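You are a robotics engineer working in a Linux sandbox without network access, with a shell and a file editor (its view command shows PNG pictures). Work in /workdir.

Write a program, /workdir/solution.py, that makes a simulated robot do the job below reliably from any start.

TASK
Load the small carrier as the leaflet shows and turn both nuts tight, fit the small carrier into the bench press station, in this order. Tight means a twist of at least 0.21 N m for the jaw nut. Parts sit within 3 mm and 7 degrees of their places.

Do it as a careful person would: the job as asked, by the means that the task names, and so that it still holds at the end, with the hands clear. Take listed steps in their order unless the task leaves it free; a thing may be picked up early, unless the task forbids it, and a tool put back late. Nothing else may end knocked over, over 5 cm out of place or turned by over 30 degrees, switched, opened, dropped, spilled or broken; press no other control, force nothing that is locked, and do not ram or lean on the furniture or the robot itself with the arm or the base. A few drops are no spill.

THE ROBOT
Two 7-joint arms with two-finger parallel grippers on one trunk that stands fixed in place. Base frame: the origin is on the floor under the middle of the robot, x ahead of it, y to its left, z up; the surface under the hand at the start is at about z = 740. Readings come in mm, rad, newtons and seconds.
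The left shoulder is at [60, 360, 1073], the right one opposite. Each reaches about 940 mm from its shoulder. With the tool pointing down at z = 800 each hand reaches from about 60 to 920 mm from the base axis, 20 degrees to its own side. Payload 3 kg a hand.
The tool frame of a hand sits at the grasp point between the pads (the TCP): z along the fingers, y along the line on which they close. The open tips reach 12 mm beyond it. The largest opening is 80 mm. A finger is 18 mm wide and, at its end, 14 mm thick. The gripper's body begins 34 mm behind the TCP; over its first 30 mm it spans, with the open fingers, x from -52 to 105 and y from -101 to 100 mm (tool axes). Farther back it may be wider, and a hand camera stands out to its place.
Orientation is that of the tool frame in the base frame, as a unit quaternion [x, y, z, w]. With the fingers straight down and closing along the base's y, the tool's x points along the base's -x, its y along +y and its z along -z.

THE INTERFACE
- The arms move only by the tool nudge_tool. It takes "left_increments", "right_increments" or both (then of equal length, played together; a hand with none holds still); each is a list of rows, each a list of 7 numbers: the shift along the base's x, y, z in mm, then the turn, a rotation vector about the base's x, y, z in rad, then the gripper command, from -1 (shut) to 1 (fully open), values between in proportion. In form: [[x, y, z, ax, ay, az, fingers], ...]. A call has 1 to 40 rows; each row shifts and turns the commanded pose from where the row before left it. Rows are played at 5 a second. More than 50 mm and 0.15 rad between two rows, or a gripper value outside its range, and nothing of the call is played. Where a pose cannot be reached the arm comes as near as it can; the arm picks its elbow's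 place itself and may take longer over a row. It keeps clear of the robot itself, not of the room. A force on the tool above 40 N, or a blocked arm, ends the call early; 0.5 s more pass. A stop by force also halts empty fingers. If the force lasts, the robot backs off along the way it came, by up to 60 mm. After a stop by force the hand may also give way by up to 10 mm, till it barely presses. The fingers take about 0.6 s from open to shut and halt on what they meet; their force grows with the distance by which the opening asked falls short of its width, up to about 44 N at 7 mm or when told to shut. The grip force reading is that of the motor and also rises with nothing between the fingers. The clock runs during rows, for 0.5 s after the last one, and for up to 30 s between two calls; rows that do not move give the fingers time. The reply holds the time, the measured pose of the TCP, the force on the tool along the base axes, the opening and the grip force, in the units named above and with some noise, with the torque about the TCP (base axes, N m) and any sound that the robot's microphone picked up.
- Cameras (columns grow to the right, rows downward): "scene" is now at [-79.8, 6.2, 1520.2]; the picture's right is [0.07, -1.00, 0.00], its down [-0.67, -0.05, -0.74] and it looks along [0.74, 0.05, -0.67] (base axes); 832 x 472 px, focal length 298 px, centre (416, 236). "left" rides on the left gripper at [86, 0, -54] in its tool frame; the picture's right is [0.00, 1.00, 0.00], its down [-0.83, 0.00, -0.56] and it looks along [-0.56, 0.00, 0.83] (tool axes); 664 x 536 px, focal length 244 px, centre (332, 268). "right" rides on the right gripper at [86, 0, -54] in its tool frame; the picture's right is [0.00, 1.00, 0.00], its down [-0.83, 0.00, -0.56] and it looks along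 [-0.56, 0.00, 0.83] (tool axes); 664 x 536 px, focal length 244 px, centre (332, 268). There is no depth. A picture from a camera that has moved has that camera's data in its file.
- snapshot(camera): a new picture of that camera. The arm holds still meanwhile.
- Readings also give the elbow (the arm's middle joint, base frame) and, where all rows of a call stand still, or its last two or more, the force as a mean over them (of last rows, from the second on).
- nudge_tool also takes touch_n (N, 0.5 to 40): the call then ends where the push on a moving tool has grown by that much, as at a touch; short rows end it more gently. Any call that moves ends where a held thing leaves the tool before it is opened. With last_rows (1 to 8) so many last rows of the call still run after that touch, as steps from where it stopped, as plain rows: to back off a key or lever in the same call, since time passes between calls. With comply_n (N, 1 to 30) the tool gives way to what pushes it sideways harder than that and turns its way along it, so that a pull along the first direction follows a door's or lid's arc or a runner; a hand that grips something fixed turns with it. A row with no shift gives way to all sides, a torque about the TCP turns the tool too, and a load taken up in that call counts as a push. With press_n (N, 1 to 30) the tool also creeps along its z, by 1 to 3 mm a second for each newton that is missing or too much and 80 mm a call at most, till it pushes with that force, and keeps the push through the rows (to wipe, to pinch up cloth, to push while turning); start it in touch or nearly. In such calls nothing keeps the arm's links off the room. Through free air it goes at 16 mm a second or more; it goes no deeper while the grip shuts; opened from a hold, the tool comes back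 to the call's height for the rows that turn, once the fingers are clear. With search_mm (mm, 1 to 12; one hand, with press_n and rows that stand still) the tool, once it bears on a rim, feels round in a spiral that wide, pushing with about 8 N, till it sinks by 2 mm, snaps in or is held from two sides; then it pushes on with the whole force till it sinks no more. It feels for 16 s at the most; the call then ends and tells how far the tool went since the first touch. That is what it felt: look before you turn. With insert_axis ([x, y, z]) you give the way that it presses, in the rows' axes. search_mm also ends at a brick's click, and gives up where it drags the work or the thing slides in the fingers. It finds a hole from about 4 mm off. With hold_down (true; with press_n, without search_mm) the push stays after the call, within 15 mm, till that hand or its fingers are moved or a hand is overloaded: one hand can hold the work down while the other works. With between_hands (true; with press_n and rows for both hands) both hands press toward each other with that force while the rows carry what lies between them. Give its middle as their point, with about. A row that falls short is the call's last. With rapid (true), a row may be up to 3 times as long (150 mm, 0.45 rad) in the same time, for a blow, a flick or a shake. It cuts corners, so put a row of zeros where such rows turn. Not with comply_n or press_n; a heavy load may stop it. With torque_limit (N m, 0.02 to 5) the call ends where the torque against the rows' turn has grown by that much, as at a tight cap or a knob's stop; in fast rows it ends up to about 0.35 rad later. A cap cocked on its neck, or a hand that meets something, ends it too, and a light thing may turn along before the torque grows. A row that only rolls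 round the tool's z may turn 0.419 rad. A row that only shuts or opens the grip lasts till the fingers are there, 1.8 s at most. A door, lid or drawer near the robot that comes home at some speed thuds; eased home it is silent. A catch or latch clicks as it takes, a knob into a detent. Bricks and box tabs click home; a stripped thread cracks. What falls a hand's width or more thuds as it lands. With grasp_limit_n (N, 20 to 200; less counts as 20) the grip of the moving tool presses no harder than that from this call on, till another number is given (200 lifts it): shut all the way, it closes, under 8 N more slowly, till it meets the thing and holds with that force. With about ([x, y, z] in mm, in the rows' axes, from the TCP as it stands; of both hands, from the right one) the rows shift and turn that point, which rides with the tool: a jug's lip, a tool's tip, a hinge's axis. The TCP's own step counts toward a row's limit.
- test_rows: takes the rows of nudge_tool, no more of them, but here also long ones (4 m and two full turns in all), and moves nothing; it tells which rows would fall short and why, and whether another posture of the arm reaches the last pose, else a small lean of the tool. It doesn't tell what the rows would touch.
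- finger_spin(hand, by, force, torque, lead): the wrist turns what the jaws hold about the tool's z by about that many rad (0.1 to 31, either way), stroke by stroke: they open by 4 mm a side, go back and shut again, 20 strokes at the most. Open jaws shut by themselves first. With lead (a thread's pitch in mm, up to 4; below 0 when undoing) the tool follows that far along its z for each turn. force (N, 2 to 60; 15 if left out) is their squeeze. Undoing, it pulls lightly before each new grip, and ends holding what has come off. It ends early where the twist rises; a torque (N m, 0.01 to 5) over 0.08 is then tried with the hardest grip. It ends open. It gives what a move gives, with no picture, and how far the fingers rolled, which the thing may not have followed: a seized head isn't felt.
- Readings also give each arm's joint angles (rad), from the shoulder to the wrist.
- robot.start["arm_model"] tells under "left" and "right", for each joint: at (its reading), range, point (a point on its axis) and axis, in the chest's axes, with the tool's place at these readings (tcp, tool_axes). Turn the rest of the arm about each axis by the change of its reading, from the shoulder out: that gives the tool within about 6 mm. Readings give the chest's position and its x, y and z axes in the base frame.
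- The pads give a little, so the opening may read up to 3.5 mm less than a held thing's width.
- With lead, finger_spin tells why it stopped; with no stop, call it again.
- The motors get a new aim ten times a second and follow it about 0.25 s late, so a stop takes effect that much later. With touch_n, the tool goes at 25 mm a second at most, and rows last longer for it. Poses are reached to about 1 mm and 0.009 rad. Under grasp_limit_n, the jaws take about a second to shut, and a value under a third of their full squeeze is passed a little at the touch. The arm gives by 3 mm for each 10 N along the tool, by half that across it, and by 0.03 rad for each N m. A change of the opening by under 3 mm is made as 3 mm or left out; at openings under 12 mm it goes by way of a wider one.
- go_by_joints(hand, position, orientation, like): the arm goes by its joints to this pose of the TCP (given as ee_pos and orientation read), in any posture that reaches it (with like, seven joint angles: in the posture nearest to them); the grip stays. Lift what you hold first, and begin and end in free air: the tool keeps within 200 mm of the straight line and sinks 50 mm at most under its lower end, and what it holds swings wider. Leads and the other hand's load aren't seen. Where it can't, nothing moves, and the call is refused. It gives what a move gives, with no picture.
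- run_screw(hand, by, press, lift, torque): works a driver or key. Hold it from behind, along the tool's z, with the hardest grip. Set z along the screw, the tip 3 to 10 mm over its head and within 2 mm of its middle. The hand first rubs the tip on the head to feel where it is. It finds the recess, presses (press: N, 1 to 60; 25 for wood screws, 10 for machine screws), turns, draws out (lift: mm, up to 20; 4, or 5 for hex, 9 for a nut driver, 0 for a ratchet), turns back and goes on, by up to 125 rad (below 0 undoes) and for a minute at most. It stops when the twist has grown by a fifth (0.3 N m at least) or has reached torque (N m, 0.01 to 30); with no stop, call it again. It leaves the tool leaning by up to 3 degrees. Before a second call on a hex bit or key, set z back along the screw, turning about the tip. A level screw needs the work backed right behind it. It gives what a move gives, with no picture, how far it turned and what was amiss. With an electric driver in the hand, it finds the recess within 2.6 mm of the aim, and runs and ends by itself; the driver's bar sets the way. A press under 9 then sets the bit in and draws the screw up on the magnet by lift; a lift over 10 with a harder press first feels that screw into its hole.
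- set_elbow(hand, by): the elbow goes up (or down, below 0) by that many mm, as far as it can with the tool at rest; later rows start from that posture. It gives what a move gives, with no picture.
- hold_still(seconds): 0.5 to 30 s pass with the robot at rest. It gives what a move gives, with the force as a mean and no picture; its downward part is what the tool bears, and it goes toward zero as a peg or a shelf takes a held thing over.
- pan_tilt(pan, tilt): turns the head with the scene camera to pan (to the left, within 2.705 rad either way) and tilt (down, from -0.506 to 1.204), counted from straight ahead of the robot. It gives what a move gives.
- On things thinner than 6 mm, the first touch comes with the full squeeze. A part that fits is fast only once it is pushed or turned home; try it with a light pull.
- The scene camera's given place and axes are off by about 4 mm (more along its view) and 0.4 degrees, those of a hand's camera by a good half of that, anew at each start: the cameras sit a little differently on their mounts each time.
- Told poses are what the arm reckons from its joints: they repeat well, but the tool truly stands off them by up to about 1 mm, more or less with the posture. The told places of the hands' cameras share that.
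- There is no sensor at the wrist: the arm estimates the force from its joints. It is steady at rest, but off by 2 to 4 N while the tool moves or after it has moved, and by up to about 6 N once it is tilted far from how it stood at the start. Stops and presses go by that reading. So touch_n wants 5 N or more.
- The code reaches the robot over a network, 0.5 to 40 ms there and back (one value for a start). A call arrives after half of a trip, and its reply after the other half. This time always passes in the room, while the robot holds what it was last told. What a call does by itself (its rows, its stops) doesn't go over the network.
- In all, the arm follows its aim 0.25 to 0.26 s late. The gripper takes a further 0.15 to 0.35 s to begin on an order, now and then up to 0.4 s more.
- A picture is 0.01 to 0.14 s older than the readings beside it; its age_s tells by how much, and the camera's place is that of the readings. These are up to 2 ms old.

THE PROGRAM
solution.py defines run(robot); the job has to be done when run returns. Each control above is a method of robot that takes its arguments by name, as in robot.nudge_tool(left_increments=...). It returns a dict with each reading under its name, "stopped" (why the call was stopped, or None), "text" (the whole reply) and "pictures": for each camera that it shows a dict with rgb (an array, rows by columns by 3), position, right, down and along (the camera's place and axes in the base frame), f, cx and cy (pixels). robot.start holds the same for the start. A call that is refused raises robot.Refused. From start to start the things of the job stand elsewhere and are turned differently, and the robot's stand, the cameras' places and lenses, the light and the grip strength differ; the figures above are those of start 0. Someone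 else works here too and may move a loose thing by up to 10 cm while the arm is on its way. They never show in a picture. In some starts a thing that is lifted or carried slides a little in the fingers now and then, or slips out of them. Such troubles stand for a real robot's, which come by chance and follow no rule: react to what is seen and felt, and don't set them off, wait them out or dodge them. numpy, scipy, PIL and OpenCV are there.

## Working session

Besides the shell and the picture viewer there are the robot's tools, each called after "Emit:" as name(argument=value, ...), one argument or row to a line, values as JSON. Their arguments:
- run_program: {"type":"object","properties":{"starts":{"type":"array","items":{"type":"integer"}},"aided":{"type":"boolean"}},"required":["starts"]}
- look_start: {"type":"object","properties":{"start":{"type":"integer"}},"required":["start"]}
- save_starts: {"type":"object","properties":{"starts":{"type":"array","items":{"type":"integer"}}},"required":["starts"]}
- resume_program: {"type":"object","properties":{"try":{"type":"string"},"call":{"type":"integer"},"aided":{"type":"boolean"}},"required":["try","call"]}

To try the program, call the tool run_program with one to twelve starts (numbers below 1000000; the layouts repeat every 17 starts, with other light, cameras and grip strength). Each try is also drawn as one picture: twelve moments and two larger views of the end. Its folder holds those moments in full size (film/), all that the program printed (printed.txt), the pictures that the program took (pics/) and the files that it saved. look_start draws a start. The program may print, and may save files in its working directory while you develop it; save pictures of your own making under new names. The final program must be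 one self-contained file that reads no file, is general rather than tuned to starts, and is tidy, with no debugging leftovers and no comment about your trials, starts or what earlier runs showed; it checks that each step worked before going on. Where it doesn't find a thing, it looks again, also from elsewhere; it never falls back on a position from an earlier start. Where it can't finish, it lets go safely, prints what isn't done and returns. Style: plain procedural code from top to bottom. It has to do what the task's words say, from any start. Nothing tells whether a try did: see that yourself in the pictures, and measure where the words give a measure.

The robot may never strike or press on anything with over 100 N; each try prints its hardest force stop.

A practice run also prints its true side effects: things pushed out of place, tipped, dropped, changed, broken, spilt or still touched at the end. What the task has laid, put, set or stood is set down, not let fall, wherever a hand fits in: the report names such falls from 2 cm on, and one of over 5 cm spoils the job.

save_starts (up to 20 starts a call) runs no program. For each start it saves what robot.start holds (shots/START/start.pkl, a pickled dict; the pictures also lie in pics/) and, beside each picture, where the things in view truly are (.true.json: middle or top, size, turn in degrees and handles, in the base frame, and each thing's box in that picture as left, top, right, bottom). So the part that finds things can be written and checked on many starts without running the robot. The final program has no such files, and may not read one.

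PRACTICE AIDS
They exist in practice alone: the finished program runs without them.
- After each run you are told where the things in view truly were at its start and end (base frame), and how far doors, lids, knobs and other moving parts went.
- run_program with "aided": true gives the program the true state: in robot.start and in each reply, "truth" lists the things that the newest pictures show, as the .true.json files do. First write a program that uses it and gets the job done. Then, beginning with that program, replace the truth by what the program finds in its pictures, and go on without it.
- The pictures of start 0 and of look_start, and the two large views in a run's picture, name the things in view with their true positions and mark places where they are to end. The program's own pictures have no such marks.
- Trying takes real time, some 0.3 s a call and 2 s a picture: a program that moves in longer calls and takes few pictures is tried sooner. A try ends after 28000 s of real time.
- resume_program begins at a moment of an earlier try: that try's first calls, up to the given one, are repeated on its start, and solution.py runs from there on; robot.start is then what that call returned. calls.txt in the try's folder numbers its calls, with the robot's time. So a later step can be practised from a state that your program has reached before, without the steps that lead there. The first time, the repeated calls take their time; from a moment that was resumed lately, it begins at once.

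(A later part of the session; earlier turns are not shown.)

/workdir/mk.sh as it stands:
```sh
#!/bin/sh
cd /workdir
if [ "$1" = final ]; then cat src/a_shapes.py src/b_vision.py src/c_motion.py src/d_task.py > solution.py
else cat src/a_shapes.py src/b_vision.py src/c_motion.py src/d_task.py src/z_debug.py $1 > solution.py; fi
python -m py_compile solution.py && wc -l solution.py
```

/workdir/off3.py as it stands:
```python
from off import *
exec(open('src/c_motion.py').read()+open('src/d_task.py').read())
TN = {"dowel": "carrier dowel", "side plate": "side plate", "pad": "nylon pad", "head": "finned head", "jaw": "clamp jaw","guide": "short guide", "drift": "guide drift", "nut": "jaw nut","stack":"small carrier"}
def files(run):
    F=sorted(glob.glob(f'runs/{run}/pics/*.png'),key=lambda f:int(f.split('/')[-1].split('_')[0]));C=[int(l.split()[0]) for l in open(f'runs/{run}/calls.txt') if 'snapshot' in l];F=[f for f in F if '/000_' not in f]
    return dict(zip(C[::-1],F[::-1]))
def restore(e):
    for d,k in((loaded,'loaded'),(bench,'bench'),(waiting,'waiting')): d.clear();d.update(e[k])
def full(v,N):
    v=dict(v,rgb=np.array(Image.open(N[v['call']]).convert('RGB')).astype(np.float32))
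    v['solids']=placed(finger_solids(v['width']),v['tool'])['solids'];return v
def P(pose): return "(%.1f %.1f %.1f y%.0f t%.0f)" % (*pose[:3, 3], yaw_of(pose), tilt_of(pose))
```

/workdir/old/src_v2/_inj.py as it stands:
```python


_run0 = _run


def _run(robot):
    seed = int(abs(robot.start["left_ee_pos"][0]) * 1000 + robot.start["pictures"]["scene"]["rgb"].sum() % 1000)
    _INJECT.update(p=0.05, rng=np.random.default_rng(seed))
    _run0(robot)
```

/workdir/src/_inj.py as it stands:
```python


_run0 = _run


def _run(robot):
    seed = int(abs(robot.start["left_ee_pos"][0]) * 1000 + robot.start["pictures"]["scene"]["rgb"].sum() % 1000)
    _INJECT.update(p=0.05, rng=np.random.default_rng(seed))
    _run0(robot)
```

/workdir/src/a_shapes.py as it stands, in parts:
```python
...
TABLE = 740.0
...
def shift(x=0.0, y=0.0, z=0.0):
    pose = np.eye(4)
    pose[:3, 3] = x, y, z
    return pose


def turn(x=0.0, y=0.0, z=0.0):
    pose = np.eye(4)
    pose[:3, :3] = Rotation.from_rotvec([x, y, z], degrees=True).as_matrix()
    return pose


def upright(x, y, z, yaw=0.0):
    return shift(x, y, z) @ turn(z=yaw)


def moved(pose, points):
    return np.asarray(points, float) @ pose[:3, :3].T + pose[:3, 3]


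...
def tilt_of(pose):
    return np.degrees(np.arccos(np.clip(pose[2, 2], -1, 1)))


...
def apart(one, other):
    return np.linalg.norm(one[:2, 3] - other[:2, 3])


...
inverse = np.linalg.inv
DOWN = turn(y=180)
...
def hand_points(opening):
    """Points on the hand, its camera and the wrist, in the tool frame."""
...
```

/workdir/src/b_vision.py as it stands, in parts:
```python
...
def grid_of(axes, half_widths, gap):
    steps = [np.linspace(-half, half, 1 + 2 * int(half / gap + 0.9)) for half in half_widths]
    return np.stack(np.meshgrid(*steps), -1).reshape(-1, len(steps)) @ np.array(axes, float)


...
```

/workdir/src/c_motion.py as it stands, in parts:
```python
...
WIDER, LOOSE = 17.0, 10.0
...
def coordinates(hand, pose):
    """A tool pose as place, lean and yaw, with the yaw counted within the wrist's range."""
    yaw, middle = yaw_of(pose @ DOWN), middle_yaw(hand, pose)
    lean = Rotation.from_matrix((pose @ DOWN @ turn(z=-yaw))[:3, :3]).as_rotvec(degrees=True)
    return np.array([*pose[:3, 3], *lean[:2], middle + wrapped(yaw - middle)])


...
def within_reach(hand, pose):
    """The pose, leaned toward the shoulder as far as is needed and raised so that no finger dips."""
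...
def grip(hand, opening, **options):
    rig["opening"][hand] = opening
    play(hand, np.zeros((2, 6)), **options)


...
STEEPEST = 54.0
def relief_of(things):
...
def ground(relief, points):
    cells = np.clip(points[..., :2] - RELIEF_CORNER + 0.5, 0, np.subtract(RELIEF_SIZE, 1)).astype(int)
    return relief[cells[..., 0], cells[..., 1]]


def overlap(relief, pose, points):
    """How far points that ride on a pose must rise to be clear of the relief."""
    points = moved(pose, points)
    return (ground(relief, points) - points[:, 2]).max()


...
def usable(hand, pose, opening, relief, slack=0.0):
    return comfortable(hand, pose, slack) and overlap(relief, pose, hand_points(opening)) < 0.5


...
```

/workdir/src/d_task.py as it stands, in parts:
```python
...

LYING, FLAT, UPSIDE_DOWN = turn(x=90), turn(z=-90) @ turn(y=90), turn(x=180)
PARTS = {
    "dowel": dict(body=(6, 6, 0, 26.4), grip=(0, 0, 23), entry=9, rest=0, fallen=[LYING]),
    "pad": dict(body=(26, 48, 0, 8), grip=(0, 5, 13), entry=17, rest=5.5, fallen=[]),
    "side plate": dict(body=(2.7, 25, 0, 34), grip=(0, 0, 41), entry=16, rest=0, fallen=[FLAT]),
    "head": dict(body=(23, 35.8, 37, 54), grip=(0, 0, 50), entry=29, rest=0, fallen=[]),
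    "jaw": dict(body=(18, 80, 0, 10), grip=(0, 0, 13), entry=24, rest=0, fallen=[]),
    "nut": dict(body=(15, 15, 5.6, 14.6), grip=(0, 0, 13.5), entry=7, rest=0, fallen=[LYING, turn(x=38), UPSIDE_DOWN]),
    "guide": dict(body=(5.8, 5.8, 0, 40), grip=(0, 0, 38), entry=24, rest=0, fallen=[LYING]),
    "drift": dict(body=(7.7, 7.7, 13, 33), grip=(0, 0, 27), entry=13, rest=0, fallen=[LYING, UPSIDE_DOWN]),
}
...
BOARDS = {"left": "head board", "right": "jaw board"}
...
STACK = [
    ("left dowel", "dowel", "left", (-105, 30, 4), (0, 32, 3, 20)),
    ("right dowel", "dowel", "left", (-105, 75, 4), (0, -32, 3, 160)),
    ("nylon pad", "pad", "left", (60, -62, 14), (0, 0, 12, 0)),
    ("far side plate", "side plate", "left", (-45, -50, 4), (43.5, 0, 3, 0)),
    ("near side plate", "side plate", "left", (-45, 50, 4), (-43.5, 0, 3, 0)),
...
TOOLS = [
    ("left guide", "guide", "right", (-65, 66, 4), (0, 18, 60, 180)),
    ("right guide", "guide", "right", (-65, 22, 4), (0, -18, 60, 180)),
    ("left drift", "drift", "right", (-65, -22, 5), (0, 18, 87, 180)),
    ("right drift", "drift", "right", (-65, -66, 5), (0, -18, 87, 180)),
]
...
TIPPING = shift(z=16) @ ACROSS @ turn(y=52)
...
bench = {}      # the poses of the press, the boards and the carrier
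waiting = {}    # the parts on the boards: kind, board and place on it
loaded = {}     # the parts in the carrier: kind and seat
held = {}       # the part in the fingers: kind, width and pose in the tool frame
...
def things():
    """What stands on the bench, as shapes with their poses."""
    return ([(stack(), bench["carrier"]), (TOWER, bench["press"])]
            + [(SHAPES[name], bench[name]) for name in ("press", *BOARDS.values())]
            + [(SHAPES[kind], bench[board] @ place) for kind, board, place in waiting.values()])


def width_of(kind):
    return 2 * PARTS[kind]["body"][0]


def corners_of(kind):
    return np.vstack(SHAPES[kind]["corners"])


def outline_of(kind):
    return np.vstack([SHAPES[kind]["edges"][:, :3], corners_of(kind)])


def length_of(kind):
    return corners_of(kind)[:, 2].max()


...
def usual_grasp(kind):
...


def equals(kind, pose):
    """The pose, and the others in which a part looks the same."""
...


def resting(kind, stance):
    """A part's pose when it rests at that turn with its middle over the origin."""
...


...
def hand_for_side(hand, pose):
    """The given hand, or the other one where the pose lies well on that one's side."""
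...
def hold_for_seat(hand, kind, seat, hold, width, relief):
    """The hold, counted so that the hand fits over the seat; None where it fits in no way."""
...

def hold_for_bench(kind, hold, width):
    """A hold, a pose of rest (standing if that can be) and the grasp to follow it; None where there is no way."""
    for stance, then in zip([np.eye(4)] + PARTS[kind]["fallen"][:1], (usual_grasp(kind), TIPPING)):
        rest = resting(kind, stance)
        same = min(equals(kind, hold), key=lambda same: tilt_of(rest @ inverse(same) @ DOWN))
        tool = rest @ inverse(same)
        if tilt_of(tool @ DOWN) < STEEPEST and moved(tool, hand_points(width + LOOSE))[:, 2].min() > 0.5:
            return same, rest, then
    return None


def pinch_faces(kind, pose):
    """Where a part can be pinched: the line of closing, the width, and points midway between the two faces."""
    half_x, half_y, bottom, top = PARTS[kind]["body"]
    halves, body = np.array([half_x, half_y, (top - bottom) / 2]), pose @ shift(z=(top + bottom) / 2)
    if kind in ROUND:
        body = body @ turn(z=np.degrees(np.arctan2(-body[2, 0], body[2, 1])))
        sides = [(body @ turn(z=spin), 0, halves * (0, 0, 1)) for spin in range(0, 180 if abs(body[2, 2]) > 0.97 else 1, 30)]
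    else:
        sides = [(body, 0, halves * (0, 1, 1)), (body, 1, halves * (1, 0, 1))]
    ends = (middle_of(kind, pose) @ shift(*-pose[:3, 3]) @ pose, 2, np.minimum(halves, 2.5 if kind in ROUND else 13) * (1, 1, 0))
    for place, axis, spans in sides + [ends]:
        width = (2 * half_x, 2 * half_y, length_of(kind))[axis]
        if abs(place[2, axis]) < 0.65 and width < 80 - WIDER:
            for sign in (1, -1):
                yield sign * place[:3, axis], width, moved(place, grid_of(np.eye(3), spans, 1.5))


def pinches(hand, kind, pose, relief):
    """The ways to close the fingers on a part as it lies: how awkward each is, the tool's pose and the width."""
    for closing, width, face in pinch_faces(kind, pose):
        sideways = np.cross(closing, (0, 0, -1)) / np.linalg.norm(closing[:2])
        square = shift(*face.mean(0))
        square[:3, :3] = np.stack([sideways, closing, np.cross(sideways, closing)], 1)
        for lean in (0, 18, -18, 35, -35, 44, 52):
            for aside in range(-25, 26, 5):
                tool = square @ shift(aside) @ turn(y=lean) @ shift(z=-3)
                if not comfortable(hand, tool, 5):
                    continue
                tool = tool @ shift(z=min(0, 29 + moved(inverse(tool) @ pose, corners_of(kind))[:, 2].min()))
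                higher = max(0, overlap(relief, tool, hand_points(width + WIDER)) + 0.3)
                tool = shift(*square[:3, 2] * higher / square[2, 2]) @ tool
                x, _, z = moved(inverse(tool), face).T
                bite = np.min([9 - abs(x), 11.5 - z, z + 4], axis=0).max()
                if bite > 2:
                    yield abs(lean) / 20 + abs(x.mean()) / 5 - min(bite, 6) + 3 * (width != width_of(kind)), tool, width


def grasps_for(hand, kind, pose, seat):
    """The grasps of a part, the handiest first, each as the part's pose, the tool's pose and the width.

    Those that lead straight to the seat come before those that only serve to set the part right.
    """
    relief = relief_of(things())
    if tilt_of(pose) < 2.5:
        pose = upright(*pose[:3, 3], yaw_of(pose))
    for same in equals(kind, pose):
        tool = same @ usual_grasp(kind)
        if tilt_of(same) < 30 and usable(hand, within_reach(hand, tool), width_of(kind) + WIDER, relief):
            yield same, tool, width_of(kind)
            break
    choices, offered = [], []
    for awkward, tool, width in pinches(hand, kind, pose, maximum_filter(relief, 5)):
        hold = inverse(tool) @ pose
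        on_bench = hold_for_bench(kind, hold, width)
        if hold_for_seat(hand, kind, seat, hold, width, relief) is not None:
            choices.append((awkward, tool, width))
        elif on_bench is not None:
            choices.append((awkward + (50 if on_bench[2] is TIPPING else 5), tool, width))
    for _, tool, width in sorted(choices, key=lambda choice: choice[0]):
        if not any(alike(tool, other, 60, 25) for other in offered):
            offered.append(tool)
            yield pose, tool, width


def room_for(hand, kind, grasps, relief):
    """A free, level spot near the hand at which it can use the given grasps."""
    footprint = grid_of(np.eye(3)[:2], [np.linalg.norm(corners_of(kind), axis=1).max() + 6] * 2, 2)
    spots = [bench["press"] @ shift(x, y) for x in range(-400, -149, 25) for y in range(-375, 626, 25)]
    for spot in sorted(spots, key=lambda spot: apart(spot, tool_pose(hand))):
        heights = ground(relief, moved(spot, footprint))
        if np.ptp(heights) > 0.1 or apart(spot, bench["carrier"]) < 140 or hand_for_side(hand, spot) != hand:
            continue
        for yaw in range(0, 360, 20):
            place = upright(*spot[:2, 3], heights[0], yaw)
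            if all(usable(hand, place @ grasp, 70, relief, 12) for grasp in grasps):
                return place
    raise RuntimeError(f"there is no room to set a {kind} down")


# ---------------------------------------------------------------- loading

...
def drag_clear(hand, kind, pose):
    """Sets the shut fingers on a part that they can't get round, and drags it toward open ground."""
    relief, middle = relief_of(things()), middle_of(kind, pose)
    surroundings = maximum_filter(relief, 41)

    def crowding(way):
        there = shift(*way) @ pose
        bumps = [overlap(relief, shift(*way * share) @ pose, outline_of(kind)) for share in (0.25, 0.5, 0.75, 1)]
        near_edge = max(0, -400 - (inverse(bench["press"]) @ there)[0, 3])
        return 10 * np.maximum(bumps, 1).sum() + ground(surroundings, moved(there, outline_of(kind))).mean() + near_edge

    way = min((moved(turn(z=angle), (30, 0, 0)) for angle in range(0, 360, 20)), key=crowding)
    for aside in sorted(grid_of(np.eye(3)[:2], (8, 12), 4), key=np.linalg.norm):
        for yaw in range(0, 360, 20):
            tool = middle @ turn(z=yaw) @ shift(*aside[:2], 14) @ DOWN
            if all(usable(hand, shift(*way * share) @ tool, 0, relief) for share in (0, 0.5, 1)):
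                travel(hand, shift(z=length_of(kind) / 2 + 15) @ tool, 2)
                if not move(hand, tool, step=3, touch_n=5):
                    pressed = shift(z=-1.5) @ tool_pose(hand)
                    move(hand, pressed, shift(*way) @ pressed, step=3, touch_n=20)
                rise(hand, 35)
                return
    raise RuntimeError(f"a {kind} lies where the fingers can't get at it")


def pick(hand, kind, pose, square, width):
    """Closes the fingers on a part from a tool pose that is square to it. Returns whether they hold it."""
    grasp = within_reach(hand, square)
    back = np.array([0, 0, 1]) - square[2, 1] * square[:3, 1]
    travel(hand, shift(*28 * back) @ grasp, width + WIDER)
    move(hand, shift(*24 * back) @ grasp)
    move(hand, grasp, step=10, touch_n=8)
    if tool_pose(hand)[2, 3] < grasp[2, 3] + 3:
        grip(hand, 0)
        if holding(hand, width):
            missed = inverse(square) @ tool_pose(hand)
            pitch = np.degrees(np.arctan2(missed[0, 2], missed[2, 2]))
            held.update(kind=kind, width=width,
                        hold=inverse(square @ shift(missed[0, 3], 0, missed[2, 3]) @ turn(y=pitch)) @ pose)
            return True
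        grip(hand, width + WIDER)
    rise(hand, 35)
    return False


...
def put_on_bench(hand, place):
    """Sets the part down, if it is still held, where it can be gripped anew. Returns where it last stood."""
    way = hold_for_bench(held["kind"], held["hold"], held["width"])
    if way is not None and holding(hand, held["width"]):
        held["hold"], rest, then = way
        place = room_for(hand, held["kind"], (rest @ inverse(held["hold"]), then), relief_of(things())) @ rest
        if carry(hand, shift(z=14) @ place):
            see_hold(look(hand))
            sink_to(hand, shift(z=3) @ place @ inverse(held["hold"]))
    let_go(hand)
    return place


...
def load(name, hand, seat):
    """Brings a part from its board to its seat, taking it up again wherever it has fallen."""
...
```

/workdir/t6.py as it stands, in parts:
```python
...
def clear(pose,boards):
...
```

```bash
cd /workdir && python - <<'EOF'
s=open('src/d_task.py').read()
def swap(a,b,new):
    global s
    s=s[:s.index(a)]+new+s[s.index(b):]
def rep(a,b):
    global s
    assert s.count(a)==1,(a,s.count(a))
    s=s.replace(a,b)
swap('def hold_for_bench','def pinch_faces','''def hold_for_bench(kind, hold, width):
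    """The hold and the pose of rest, as near to standing as can be, for setting a part down; None if there is none.

    The camera may hang over a board's edge.
    """
    points = hand_points(width + LOOSE)
    for stance in [np.eye(4)] + PARTS[kind]["fallen"]:
        rest = resting(kind, stance)
        same = min(equals(kind, hold), key=lambda same: tilt_of(rest @ inverse(same) @ DOWN))
        tool = rest @ inverse(same)
        if tilt_of(tool @ DOWN) < STEEPEST and (moved(tool, points)[:, 2] + 12 * (points[:, 0] > 60)).min() > 0:
            return same, rest
    return None


''')
rep('''            choices.append((awkward + (50 if on_bench[2] is TIPPING else 5), tool, width))''','''            choices.append((awkward + 5 + tilt_of(on_bench[1]) / 2, tool, width))''')
rep('''        held["hold"], rest, then = way
        place = room_for(hand, held["kind"], (rest @ inverse(held["hold"]), then), relief_of(things())) @ rest
''','''        held["hold"], rest = way
        place = room_for(hand, held["kind"], held["hold"], held["width"], rest)
''')
swap('def room_for','# ---------------------------------------------------------------- loading','''def room_for(hand, kind, hold, width, rest):
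    """A free, level place near the hand at which it can set a held part to rest, and then grip it better."""
    relief = maximum_filter(relief_of(things()), 11)
    better = (usual_grasp(kind), width_of(kind) + WIDER) if tilt_of(rest) < 1 else (TIPPING, 70)
    footprint = grid_of(np.eye(3)[:2], [np.linalg.norm(moved(rest, corners_of(kind))[:, :2], axis=1).max() + 12] * 2, 2)
    spots = [bench["press"] @ shift(x, y) for x in range(-390, -149, 20) for y in range(-380, 621, 20)]
    for spot in sorted(spots, key=lambda spot: apart(spot, tool_pose(hand))):
        heights = ground(relief, moved(spot, footprint))
        if np.ptp(heights) > 0.1 or apart(spot, bench["carrier"]) < 140 or hand_for_side(hand, spot) != hand:
            continue
        for yaw in range(0, 360, 15):
            place = upright(*spot[:2, 3], heights[0], yaw)
            if all(usable(hand, place @ grasp, opening, relief, 12)
                   for grasp, opening in ((rest @ inverse(hold), width + LOOSE), better)):
                return place @ rest
    raise RuntimeError(f"there is no room to set a {kind} down")


''')
rep("width < 80 - WIDER","width < 80 - LOOSE")
rep("hand_points(width + WIDER)) + 0.3","hand_points(width + LOOSE)) + 0.3")
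rep("usable(hand, within_reach(hand, tool), width_of(kind) + WIDER, relief)","usable(hand, within_reach(hand, tool), width_of(kind) + LOOSE, relief)")
rep("travel(hand, shift(*28 * back) @ grasp, width + WIDER)","travel(hand, shift(*28 * back) @ grasp, width + LOOSE)")
rep("        grip(hand, width + WIDER)\n    rise(hand, 35)","        grip(hand, width + LOOSE)\n    rise(hand, 35)")
rep('''    for aside in sorted(grid_of(np.eye(3)[:2], (8, 12), 4), key=np.linalg.norm):
        for yaw in range(0, 360, 20):
            tool = middle @ turn(z=yaw) @ shift(*aside[:2], 14) @ DOWN
            if all(usable(hand, shift(*way * share) @ tool, 0, relief) for share in (0, 0.5, 1)):
                travel(hand, shift(z=length_of(kind) / 2 + 15) @ tool, 2)
                if not move(hand, tool, step=3, touch_n=5):
                    pressed = shift(z=-1.5) @ tool_pose(hand)
                    move(hand, pressed, shift(*way) @ pressed, step=3, touch_n=20)
                rise(hand, 35)
                return
''','''    for aside, lean, yaw in itertools.product((0, 5, -5, 10, -10), (0, 20, 40), range(0, 360, 15)):
        tool = middle @ shift(z=1) @ turn(z=yaw) @ DOWN @ turn(y=lean) @ shift(7 * np.sign(lean), aside, -12)
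        if all(usable(hand, shift(*way * share) @ tool, 0, relief) for share in (0, 0.5, 1)):
            travel(hand, shift(z=length_of(kind) / 2 + 15) @ tool, 2)
            if not move(hand, tool, step=3, touch_n=5):
                pressed = shift(z=-1.5) @ tool_pose(hand)
                move(hand, pressed, shift(*way) @ pressed, step=3, touch_n=20)
            rise(hand, 35)
            return
''')
open('src/d_task.py','w').write(s)
EOF
cat > u4.py <<'EOF'
# simulated recovery chains for a part lying at a random place
from off3 import *
import sys,collections
rng=np.random.default_rng(int(sys.argv[1]))
L,S,G=pickle.load(open('runs/025_start34/log.pkl','rb'))
ALL=STACK+TOOLS
T={}
def tool_pose(h): return T['t']
def travel(h,p,o=None): T['t']=p;T['s']=p
def move(h,*p,**k): T['t']=p[-1];return False
def rise(*a): pass
for idx in eval(sys.argv[2]):
    name,kind,hand,home,seat=ALL[idx];bench.update(G[0]['bench']);loaded.clear();waiting.clear();seat=upright(*seat)
    for n,k,h,p,st in ALL[:idx]: loaded[n]=(k,upright(*st))
    for n,k,h,p,st in ALL[idx+1:]: waiting[n]=(k,BOARDS[h],upright(*p,st[3]))
    relief=relief_of(things());a=(bench[BOARDS[hand]]@shift(*home))[:2,3];b=(bench['carrier']@seat)[:2,3]
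    for stance in [np.eye(4)]+PARTS[kind]['fallen']:
        C=collections.Counter();t0=time.time();bad=[]
        while sum(C.values())<20:
            xy=a+(b-a)*rng.uniform(0,1.1)+rng.normal(0,22,2);z=ground(relief,np.array([*xy,0]))
            pose=upright(*xy,z,rng.uniform(0,360) if stance[2,2]<.9 else rng.normal(0,30))@resting(kind,stance)
            if overlap(relief,pose,outline_of(kind))>0.5 or z>765: continue
            chain='';p0=pose;h=hand
            try:
              for it in range(7):
                h=hand_for_side(h,pose)
                g=next(grasps_for(h,kind,pose,seat),None)
                if g is None:
                    chain+='D';drag_clear(h,kind,pose);pose=shift(*(T['t']-T['s'])[:2,3])@pose
                    pose=shift(z=overlap(relief,pose,outline_of(kind)))@pose;continue
                hold=inverse(g[1])@g[0];T['t']=g[1]
                if hold_for_seat(h,kind,seat,hold,g[2],relief) is not None: chain+='S';break
                hold,rest=hold_for_bench(kind,hold,g[2]);chain+={0:'u',90:'l',38:'t',180:'x'}[round(tilt_of(rest))]
                pose=room_for(h,kind,hold,g[2],rest)
            except RuntimeError as e: chain+='!'
            C[chain]+=1
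            if chain[-1]!='S': bad.append(((inverse(bench['carrier'])@p0)[:3,3]).round())
        print(name,'t%.0f'%tilt_of(stance),dict(C),'%.0fs'%(time.time()-t0),*bad[:4],flush=True)
EOF
(OMP_NUM_THREADS=1 python u4.py 0 "[1,2,4,5,6,10]" > /tmp/o0 2>&1 &  OMP_NUM_THREADS=1 python u4.py 1 "[8,12]" > /tmp/o1 2>&1; wait); cat /tmp/o0 /tmp/o1 | cut -c1-240
```

```text
right dowel t0 {'S': 20} 5s
Traceback (most recent call last):
  File "/workdir/u4.py", line 34, in <module>
    pose=room_for(h,kind,hold,g[2],rest)
  File "<string>", line 590, in room_for
  File "<string>", line 590, in <lambda>
  File "<string>", line 15, in tool_pose
  File "<string>", line 11, in reading
KeyError: 'readings'
Traceback (most recent call last):
  File "/workdir/u4.py", line 29, in <module>
    chain+='D';drag_clear(h,kind,pose);pose=shift(*(T['t']-T['s'])[:2,3])@pose
               ~~~~~~~~~~^^^^^^^^^^^^^
  File "<string>", line 631, in drag_clear
  File "<string>", line 97, in travel
  File "<string>", line 15, in tool_pose
  File "<string>", line 11, in reading
KeyError: 'readings'
```

```bash
cd /workdir && sed -i 's/^def rise(\*a): pass/def rise(*a): pass\nimport off3\noff3.__dict__.update(tool_pose=tool_pose,travel=travel,move=move,rise=rise)/' u4.py && (OMP_NUM_THREADS=1 timeout 550 python u4.py 0 "[1,2,4,5,6,10]" > /tmp/o0 2>&1 &  OMP_NUM_THREADS=1 timeout 550 python u4.py 1 "[8,12]" > /tmp/o1 2>&1; wait); cat /tmp/o0 /tmp/o1 | cut -c1-240
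```

```text
right dowel t0 {'S': 20} 5s
right dowel t90 {'luS': 12, 'DluS': 5, 'DDluS': 2, 'uS': 1} 27s
nylon pad t0 {'S': 17, 'uS': 3} 0s
near side plate t0 {'S': 20} 0s
near side plate t90 {'luS': 15, 'uS': 5} 16s
finned head t0 {'S': 20} 0s
clamp jaw t0 {'S': 17, 'DDS': 2, 'DS': 1} 1s
right guide t0 {'S': 18, 'D!': 2} 3s [  4. -91.  -1.] [-11. -90.  -1.]
right guide t90 {'lS': 14, 'S': 3, 'uS': 3} 19s
right nut t0 {'S': 18, 'DS': 1, 'D!': 1} 2s [-34. -66.  12.]
right nut t90 {'DlS': 3, 'lS': 15, 'l!': 1, 'S': 1} 17s [  12. -131.   15.]
right nut t38 {'S': 12, 'DS': 5, 'DDS': 2, 'lS': 1} 3s
right nut t180 {'xl!': 17, 'Dl!': 2, 'l!': 1} 38s [  48. -117.   15.] [ 29. -98.  15.] [  66. -166.   15.] [  46. -123.   15.]
right drift t0 {'S': 20} 2s
right drift t90 {'S': 4, 'lS': 15, 'DlS': 1} 13s
right drift t180 {'D!': 1, 'lS': 16, 'xlS': 2, 'DlS': 1} 29s [ 12. -90.  33.]
```

```bash
cd /workdir && cat > u5.py <<'EOF'
from off3 import *
import off3
L,S,G=pickle.load(open('runs/025_start34/log.pkl','rb'))
ALL=STACK+TOOLS;idx=8
name,kind,hand,home,seat=ALL[idx];bench.update(G[0]['bench']);seat=upright(*seat)
for n,k,h,p,st in ALL[:idx]: loaded[n]=(k,upright(*st))
for n,k,h,p,st in ALL[idx+1:]: waiting[n]=(k,BOARDS[h],upright(*p,st[3]))
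relief=relief_of(things());print({k:P(v) for k,v in bench.items()})
pose=bench['jaw board']@shift(55,0,18)@resting('nut',UPSIDE_DOWN)
for aw,tool,w in pinches(hand,kind,pose,maximum_filter(relief,5)):
    c=coordinates(hand,tool)
    if tilt_of(tool@DOWN)>40:
        hold=inverse(tool)@pose;r=hold_for_bench(kind,hold,w)
        rest=resting(kind,LYING);same=min(equals(kind,hold),key=lambda s:tilt_of(rest@inverse(s)@DOWN));t=rest@inverse(same);pts=hand_points(w+LOOSE);z=moved(t,pts)[:,2]
        print('%.1f'%aw,c,r and tilt_of(r[1]),'tilt %.0f'%tilt_of(t@DOWN),t[:3,3],z.min(),pts[z.argmin()],z[pts[:,0]<60].min())
EOF
python u5.py | cut -c1-200 | head -40
```

```text
{'jaw board': '(739.6 -203.1 740.0 y1 t0)', 'head board': '(755.6 399.1 740.0 y-5 t0)', 'press': '(961.2 91.6 740.0 y0 t0)', 'carrier': '(640.4 92.2 740.0 y0 t0)'}
0.5 [ 788.4  -199.04  773.18  -21.58  -38.34  150.63] 180.0 tilt 46 [ 0.    7.88 22.08] -13.131837007679728 [104. -17. -57.] 7.274016462821317
-2.2 [ 792.76 -201.49  773.18  -21.58  -38.34  150.63] 180.0 tilt 46 [ 0.    7.88 17.08] -18.13183700767963 [104. -17. -57.] 2.2740164628214163
1.5 [ 797.12 -203.95  773.18  -21.58  -38.34  150.63] 180.0 tilt 46 [ 0.    7.88 12.08] -23.13183700767974 [104. -17. -57.] -2.725983537178694
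2.1 [ 796.87 -203.81  773.16  -25.5   -45.32  150.63] 180.0 tilt 38 [ 0.    7.86 12.36] -6.748148217465115 [104. -17. -57.] -2.6330500603913656
0.5 [ 790.97 -196.42  773.18  -37.86  -22.42  120.63] 180.0 tilt 46 [ 0.    7.88 22.08] -13.13183700767993 [104. -17. -57.] 7.2740164628211765
-2.2 [ 793.52 -200.72  773.18  -37.86  -22.42  120.63] 180.0 tilt 46 [ 0.    7.88 17.08] -18.131837007679902 [104. -17. -57.] 2.274016462821205
1.5 [ 796.06 -205.02  773.18  -37.86  -22.42  120.63] 180.0 tilt 46 [ 0.    7.88 12.08] -23.131837007680037 [104. -17. -57.] -2.72598353717893
-2.0 [ 793.37 -200.48  772.78  -44.75  -26.49  120.63] 89.99999999999999 tilt 38 [ 0.    7.48 17.36] -1.7481482174650473 [104. -17. -57.] 2.366949939608734
1.7 [ 795.92 -204.78  772.78  -44.75  -26.49  120.63] 180.0 tilt 38 [-0.    7.48 12.36] -6.748148217465021 [104. -17. -57.] -2.6330500603912395
```

```bash
cd /workdir && python - <<'EOF'
s=open('src/d_task.py').read()
def swap(a,b,new):
    global s
    s=s[:s.index(a)]+new+s[s.index(b):]
def rep(a,b):
    global s
    assert s.count(a)==1,(a,s.count(a))
    s=s.replace(a,b)
swap('def hold_for_bench','def pinch_faces','''def hold_for_bench(kind, hold, width):
    """The hold and the pose of rest, as near to standing as can be, for setting a part down; None if there is none."""
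    for stance in [np.eye(4)] + PARTS[kind]["fallen"]:
        rest = resting(kind, stance)
        same = min(equals(kind, hold), key=lambda same: tilt_of(rest @ inverse(same) @ DOWN))
        tool = rest @ inverse(same)
        if tilt_of(tool @ DOWN) < STEEPEST and moved(tool, hand_points(width + LOOSE))[:, 2].min() > 0:
            return same, rest
    return None


''')
rep('''LYING, FLAT, UPSIDE_DOWN = turn(x=90), turn(z=-90) @ turn(y=90), turn(x=180)
''','''LYING, FLAT, UPSIDE_DOWN = turn(x=90), turn(z=-90) @ turn(y=90), turn(x=180)
TUMBLED = [LYING, turn(x=102), UPSIDE_DOWN]
''')
rep("fallen=[LYING, turn(x=38), UPSIDE_DOWN]","fallen=[turn(x=38)] + TUMBLED")
rep("fallen=[LYING, UPSIDE_DOWN]","fallen=TUMBLED")
rep("fallen=[turn(x=38)] + TUMBLED","fallen=TUMBLED + [turn(x=38)]")
open('src/d_task.py','w').write(s)
s=open('u4.py').read()
rep("180:'x'}","180:'x',102:'L'}")
rep("pose=room_for(h,kind,hold,g[2],rest)","pose=room_for(h,kind,hold,g[2],rest)\n                if chain[-1]=='L': pose=pose@inverse(rest)@resting(kind,LYING)")
rep("    for stance in [np.eye(4)]+PARTS[kind]['fallen']:","    for stance in [s for s in PARTS[kind]['fallen'] if abs(tilt_of(s)-102)>1]:")
rep("bench.update(G[0]['bench'])","bench.update(pickle.load(open('runs/%s/log.pkl'%sys.argv[3],'rb'))[2][0]['bench'])")
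open('u4.py','w').write(s)
EOF
(OMP_NUM_THREADS=1 timeout 550 python u4.py 0 "[1,4,10,12]" 025_start1 > /tmp/o0 2>&1 &  OMP_NUM_THREADS=1 timeout 550 python u4.py 1 "[8,12]" 025_start34 > /tmp/o1 2>&1; wait); cat /tmp/o0 /tmp/o1 | cut -c1-240
```

```text
right dowel t90 {'luS': 14, 'DluS': 3, 'D!': 1, 'uS': 1, 'DDluS': 1} 15s [-0. 40. 18.]
near side plate t90 {'luS': 18, 'uS': 1, 'D!': 1} 8s [-17.  21.  23.]
right guide t90 {'lS': 14, 'S': 4, 'D!': 2} 14s [  4. -89.   6.] [ 24. -91.   6.]
right drift t90 {'lS': 16, 'S': 2, 'DlS': 2} 11s
right drift t180 {'LS': 18, 'DLS': 1, 'D!': 1} 21s [-30. -64.  45.]
right nut t90 {'lS': 16, 'DlS': 1, 'Dl!': 1, 'D!': 1, 'S': 1} 14s [  -3. -105.   15.] [-27. -70.  27.]
right nut t180 {'LS': 12, 'DLS': 2, 'xl!': 4, 'L!': 1, 'x!': 1} 27s [  75. -155.   15.] [  10. -127.   15.] [  53. -182.   15.] [  37. -182.   15.]
right nut t38 {'S': 13, 'DS': 5, 'DDS': 2} 3s
right drift t90 {'lS': 17, 'S': 2, 'D!': 1} 13s [  -5. -101.    8.]
right drift t180 {'LS': 18, 'DLS': 1, 'xLS': 1} 23s
```

```bash
cd /workdir && python - <<'EOF'
s=open('src/d_task.py').read()
def swap(a,b,new):
    global s
    s=s[:s.index(a)]+new+s[s.index(b):]
swap('def room_for','# ---------------------------------------------------------------- loading','''def room_for(hand, kind, hold, width, rest):
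    """A free, level place near the hand at which it can set a held part to rest, and if possible grip it better."""
    relief = maximum_filter(relief_of(things()), 11)
    radius = np.linalg.norm(moved(rest, corners_of(kind))[:, :2], axis=1).max()
    footprint = grid_of(np.eye(3)[:2], (radius + 10, radius + 10), 2)
    spots = [bench["press"] @ shift(x, y) for x in range(-400, -149, 20) for y in range(-380, 621, 20)]
    spots = [shift(z=ground(relief, spot[:3, 3]) - TABLE) @ spot for spot in spots
             if np.ptp(ground(relief, moved(spot, footprint))) < 0.1
             and apart(spot, bench["carrier"]) > 140 and hand_for_side(hand, spot) == hand]
    places = [spot @ turn(z=yaw) for spot in sorted(spots, key=lambda spot: apart(spot, tool_pose(hand)))
              for yaw in range(0, 360, 15)]
    setting = (rest @ inverse(hold), width + LOOSE)
    better = (usual_grasp(kind), width_of(kind) + WIDER) if tilt_of(rest) < 1 else (TIPPING, 70)
    for grasps, place in itertools.product(([setting, better], [setting]), places):
        if all(usable(hand, place @ grasp, opening, relief, 10) for grasp, opening in grasps):
            return place @ rest
    raise RuntimeError(f"there is no room to set a {kind} down")


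''')
open('src/d_task.py','w').write(s)
EOF
sed -i 's/p=0.05/p=0.07/' src/_inj.py; ./mk.sh src/_inj.py; OMP_NUM_THREADS=1 timeout 550 python u4.py 1 "[8]" 025_start34 | cut -c1-240
```

```text
1618 solution.py
right nut t90 {'lS': 16, 'DlS': 2, 'D!': 1, 'S': 1} 16s [-27. -70.  27.]
right nut t180 {'LS': 13, 'DLS': 2, 'xlS': 5} 29s
right nut t38 {'S': 13, 'DS': 5, 'DDS': 2} 3s
```

Emit:
run_program(
  starts=[1,36],
  aided=true,
)

```text
start 1: the program ran to its end; ended at 2669 s after 1441 calls; force stops 2, the hardest at 40 N; side effects: sc drift0 on the floor; picture: runs/027_start1/film.png
truly, at the start (base frame, mm): small carrier middle [653.0, 122.0, 789.0], turned -89.0 degrees; carrier dowel middle [652.0, 483.0, 757.0], turned -105.0 degrees; side plate middle [703.0, 444.0, 767.0], turned -105.0 degrees; carrier dowel middle [640.0, 440.0, 757.0], turned -105.0 degrees; side plate middle [678.0, 347.0, 767.0], turned -105.0 degrees; nylon pad middle [777.0, 309.0, 758.0], turned -105.0 degrees; finned head middle [808.0, 429.0, 781.0], turned -105.0 degrees; clamp jaw middle [769.0, -145.0, 763.0], turned -107.0 degrees; short guide middle [667.0, -44.0, 764.0], turned -107.0 degrees; guide drift middle [641.0, -128.0, 761.0], turned -107.0 degrees; short guide middle [654.0, -86.0, 764.0], turned -107.0 degrees; guide drift middle [628.0, -170.0, 761.0], turned -107.0 degrees; jaw nut middle [717.0, -87.0, 765.0], turned -107.0 degrees; jaw nut middle [693.0, -163.0, 765.0], turned -107.0 degrees; bench press station top [910.0, 90.0, 770.0], turned -90.0 degrees; jaw board middle [710.0, -127.0, 752.0], turned -107.0 degrees
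truly, at the end (base frame, mm): small carrier middle [590.0, 90.0, 789.0], turned -91.0 degrees; side plate middle [596.0, 90.0, 766.0], turned -91.0 degrees; nylon pad middle [639.0, 89.0, 756.0], turned -91.0 degrees; finned head middle [640.0, 88.0, 787.0], turned -91.0 degrees; clamp jaw middle [640.0, 89.0, 819.0], turned -91.0 degrees; short guide middle [640.0, 106.0, 820.0], turned 69.0 degrees; guide drift middle [548.0, 745.0, 8.0], turned -96.0 degrees; short guide middle [639.0, 70.0, 820.0], turned -91.0 degrees; guide drift middle [628.0, -170.0, 761.0], turned -107.0 degrees; jaw nut middle [638.0, 23.0, 831.0], turned 111.0 degrees; jaw nut middle [640.0, 155.0, 831.0], turned -100.0 degrees; bench press station top [910.0, 90.0, 770.0], turned -90.0 degrees; head board middle [734.0, 384.0, 747.0], turned -105.0 degrees; jaw board middle [710.0, -127.0, 752.0], turned -107.0 degrees
vel {} [640.2 107.5 887.8] F [1.1, 0.2, -0.2] Tz -0.11 w 79.4 0.0  ['hardest press of base, trunk or arm so far: 45 N', 'stops so far: 9, the hardest at 40 N']
2614.1 c1417    r travel {} [637.9 107.7 887.8] F [0.1, 0.0, 0.3] Tz -0.07 w 79.4 0.0  ['hardest press of base, trunk or arm so far: 45 N', 'stops so far: 9, the hardest at 40 N']
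2619.3 c1420    r travel {} [638.5 107.6 887.7] F [1.1, -0.1, 0.6] Tz -0.06 w 79.4 0.0  ['hardest press of base, trunk or arm so far: 45 N', 'stops so far: 9, the hardest at 40 N']
2620.3 c1422      refine 3 drift (641.9 104.8 822.4 y-173.5 t12.3) share 0.00 | true-est [ -13.9 -274.8] z [745.0, 778.0] yaw -17.0 tilt 0
2628.4 c1423    r travel {} [581.3  83.3 838.2] F [-0.8, -0.6, -0.6] Tz 0.0 w 79.4 0.0  ['hardest press of base, trunk or arm so far: 45 N', 'stops so far: 9, the hardest at 40 N']
2633.8 c1426    r travel {} [581.1  83.5 863.4] F [-1.5, -0.6, -0.6] Tz 0.03 w 79.4 0.0  ['hardest press of base, trunk or arm so far: 45 N', 'stops so far: 9, the hardest at 40 N']
2639.4 c1429    r travel {} [581.4  84.  832.1] F [0.9, 0.1, 0.7] Tz -0.05 w 79.4 0.1  ['hardest press of base, trunk or arm so far: 45 N', 'stops so far: 9, the hardest at 40 N']
2640.4 c1431      refine 3 drift (582.1 85.9 777.3 y-89.1 t110.0) share 0.31 | true-est [  45.9 -255.9] z [745.0, 778.0] yaw -17.0 tilt 0
2647.3 c1432    r travel {} [690.7 -42.  975.5] F [0.6, -0.6, -0.1] Tz -0.05 w 79.4 0.0  ['hardest press of base, trunk or arm so far: 45 N', 'stops so far: 9, the hardest at 40 N']
2649.7 c1435    r travel {} [619.4  40.6 974.3] F [0.5, -0.3, 0.5] Tz -0.12 w 79.4 0.1  ['hardest press of base, trunk or arm so far: 45 N', 'stops so far: 9, the hardest at 40 N']
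2652.3 c1438    r travel {} [ 619.9 -119.3  975.4] F [-0.5, -0.1, -0.3] Tz 0.07 w 79.4 0.0  ['hardest press of base, trunk or arm so far: 45 N', 'stops so far: 9, the hardest at 40 N']
2653.4 c1440      truly [([548.0, 745.0, 8.0], -6.0, 90, [-2.0, 18.0]), ([628.0, -170.0, 761.0], -17.0, 0, [745.0, 778.0])]
2653.4 c1440      refine 5 drift (897.7 -12.7 776.2 y-175.4 t157.9) share 0.67 | true-est [-269.7 -157.3] z [745.0, 778.0] yaw -17.0 tilt 0
Stopped: a place is out of the right hand's reach. Not done: loading the guides and drifts, fitting into the press.
2653.4 c1440 == wind_up
2668.7 c1441    r travel {} [ 480.3 -360.4 1000.1] F [-1.3, 0.0, -0.6] Tz -0.01 w 79.4 0.0  ['hardest press of base, trunk or arm so far: 45 N', 'stops so far: 9, the hardest at 40 N']
2668.7 c1441 RETURNED

start 36: the program ran to its end; ended at 750 s after 375 calls; force stops 0; side effects: none; picture: runs/027_start36/film.png
truly, at the start (base frame, mm): small carrier middle [682.0, 93.0, 789.0], turned -90.0 degrees; carrier dowel middle [610.0, 397.0, 757.0], turned -85.0 degrees; side plate middle [672.0, 377.0, 767.0], turned -85.0 degrees; carrier dowel middle [614.0, 352.0, 757.0], turned -85.0 degrees; side plate middle [680.0, 277.0, 767.0], turned -85.0 degrees; nylon pad middle [786.0, 274.0, 758.0], turned -85.0 degrees; finned head middle [775.0, 397.0, 781.0], turned -85.0 degrees; clamp jaw middle [708.0, -105.0, 763.0], turned -88.0 degrees; short guide middle [579.0, -43.0, 764.0], turned -88.0 degrees; guide drift middle [582.0, -131.0, 761.0], turned -88.0 degrees; short guide middle [581.0, -87.0, 764.0], turned -88.0 degrees; guide drift middle [584.0, -175.0, 761.0], turned -88.0 degrees; jaw nut middle [640.0, -67.0, 765.0], turned -88.0 degrees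; jaw nut middle [643.0, -147.0, 765.0], turned -88.0 degrees; bench press station top [910.0, 90.0, 770.0], turned -90.0 degrees; head board middle [721.0, 330.0, 747.0], turned -85.0 degrees
truly, at the end (base frame, mm): small carrier middle [591.0, 89.0, 789.0], turned -90.0 degrees; carrier dowel middle [641.0, 57.0, 756.0], turned 171.0 degrees; side plate middle [624.0, 148.0, 782.0], turned -90.0 degrees; carrier dowel middle [641.0, 121.0, 756.0], turned -89.0 degrees; side plate middle [684.0, 88.0, 766.0], turned -90.0 degrees; nylon pad middle [640.0, 88.0, 756.0], turned -90.0 degrees; finned head middle [775.0, 397.0, 781.0], turned -85.0 degrees; clamp jaw middle [708.0, -105.0, 763.0], turned -88.0 degrees; short guide middle [579.0, -43.0, 764.0], turned -88.0 degrees; guide drift middle [582.0, -131.0, 761.0], turned -88.0 degrees; short guide middle [581.0, -87.0, 764.0], turned -88.0 degrees; guide drift middle [584.0, -175.0, 761.0], turned -88.0 degrees; jaw nut middle [640.0, -67.0, 765.0], turned -88.0 degrees; jaw nut middle [643.0, -147.0, 765.0], turned -88.0 degrees; bench press station top [910.0, 90.0, 770.0], turned -90.0 degrees; head board middle [721.0, 330.0, 747.0], turned -85.0 degrees
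10      refine 5 side plate (704.9 -47.9 755.7 y168.4 t129.0) share 0.61 | true-est [-20.9 135.9] z [743.0, 789.0] yaw 0.0 tilt 0
 573.5 c310      refine 5 side plate (603.2 32.3 745.0 y-121.8 t90.1) share 0.57 | true-est [80.8 55.7] z [743.0, 789.0] yaw 0.0 tilt 0
 573.5 c310      refine 5 side plate (596.4 88.0 752.5 y0.6 t8.2) share 0.52 | true-est [27.6 60. ] z [752.0, 813.0] yaw 0.0 tilt 72
 608.7 c319      refine 3 side plate (709.0 -52.1 751.2 y-177.8 t129.6) share 0.00 | true-est [-25.  140.1] z [743.0, 789.0] yaw 0.0 tilt 0
 630.6 c328      refine 3 side plate (639.4 63.5 756.1 y-92.8 t87.9) share 0.00 | true-est [44.6 24.5] z [743.0, 789.0] yaw 0.0 tilt 0
 652.5 c337      refine 3 side plate (608.5 39.0 738.2 y-114.2 t93.7) share 0.00 | true-est [75.5 49. ] z [743.0, 789.0] yaw 0.0 tilt 0
 662.8 c346      truly [([624.0, 148.0, 782.0], 0.0, 72, [752.0, 813.0]), ([684.0, 88.0, 766.0], 0.0, 0, [743.0, 789.0])]
 662.8 c346      refine 5 side plate (721.6 424.7 782.5 y9.6 t45.8) share 0.48 | true-est [ -97.6 -276.7] z [752.0, 813.0] yaw 0.0 tilt 72
 662.8 c346      refine 5 side plate (674.8 377.7 748.0 y4.4 t30.8) share 0.51 | true-est [ -50.8 -229.7] z [752.0, 813.0] yaw 0.0 tilt 72
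 662.8 c346      refine 5 side plate (674.4 376.9 749.6 y15.2 t46.0) share 0.50 | true-est [ -50.4 -228.9] z [752.0, 813.0] yaw 0.0 tilt 72
 697.7 c355      refine 3 side plate (680.0 373.9 739.6 y1.7 t31.6) share 0.27 | true-est [ -56.  -225.9] z [752.0, 813.0] yaw 0.0 tilt 72
 708.6 c364      truly [([624.0, 148.0, 782.0], 0.0, 72, [752.0, 813.0]), ([684.0, 88.0, 766.0], 0.0, 0, [743.0, 789.0])]
 708.6 c364      refine 5 side plate (709.1 -48.2 760.8 y16.0 t108.1) share 0.70 | true-est [-25.1 136.2] z [743.0, 789.0] yaw 0.0 tilt 0
 708.6 c364      refine 5 side plate (902.7 24.1 763.7 y0.1 t118.3) share 0.48 | true-est [-218.7   63.9] z [743.0, 789.0] yaw 0.0 tilt 0
 708.6 c364      refine 5 side plate (883.1 9.9 765.1 y-145.2 t76.1) share 0.64 | true-est [-199.1   78.1] z [743.0, 789.0] yaw 0.0 tilt 0
 708.6 c364      refine 5 side plate (704.4 -46.9 761.4 y124.2 t90.5) share 0.57 | true-est [-20.4 134.9] z [743.0, 789.0] yaw 0.0 tilt 0
 743.2 c373      refine 3 side plate (712.7 -45.7 755.6 y22.0 t99.8) share 0.00 | true-est [-28.7 133.7] z [743.0, 789.0] yaw 0.0 tilt 0
Stopped: a place is out of the left hand's reach. Not done: loading the stack, tightening the nuts, loading the guides and drifts, fitting into the press.
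 743.2 c373 == wind_up
 750.0 c375 RETURNED
```

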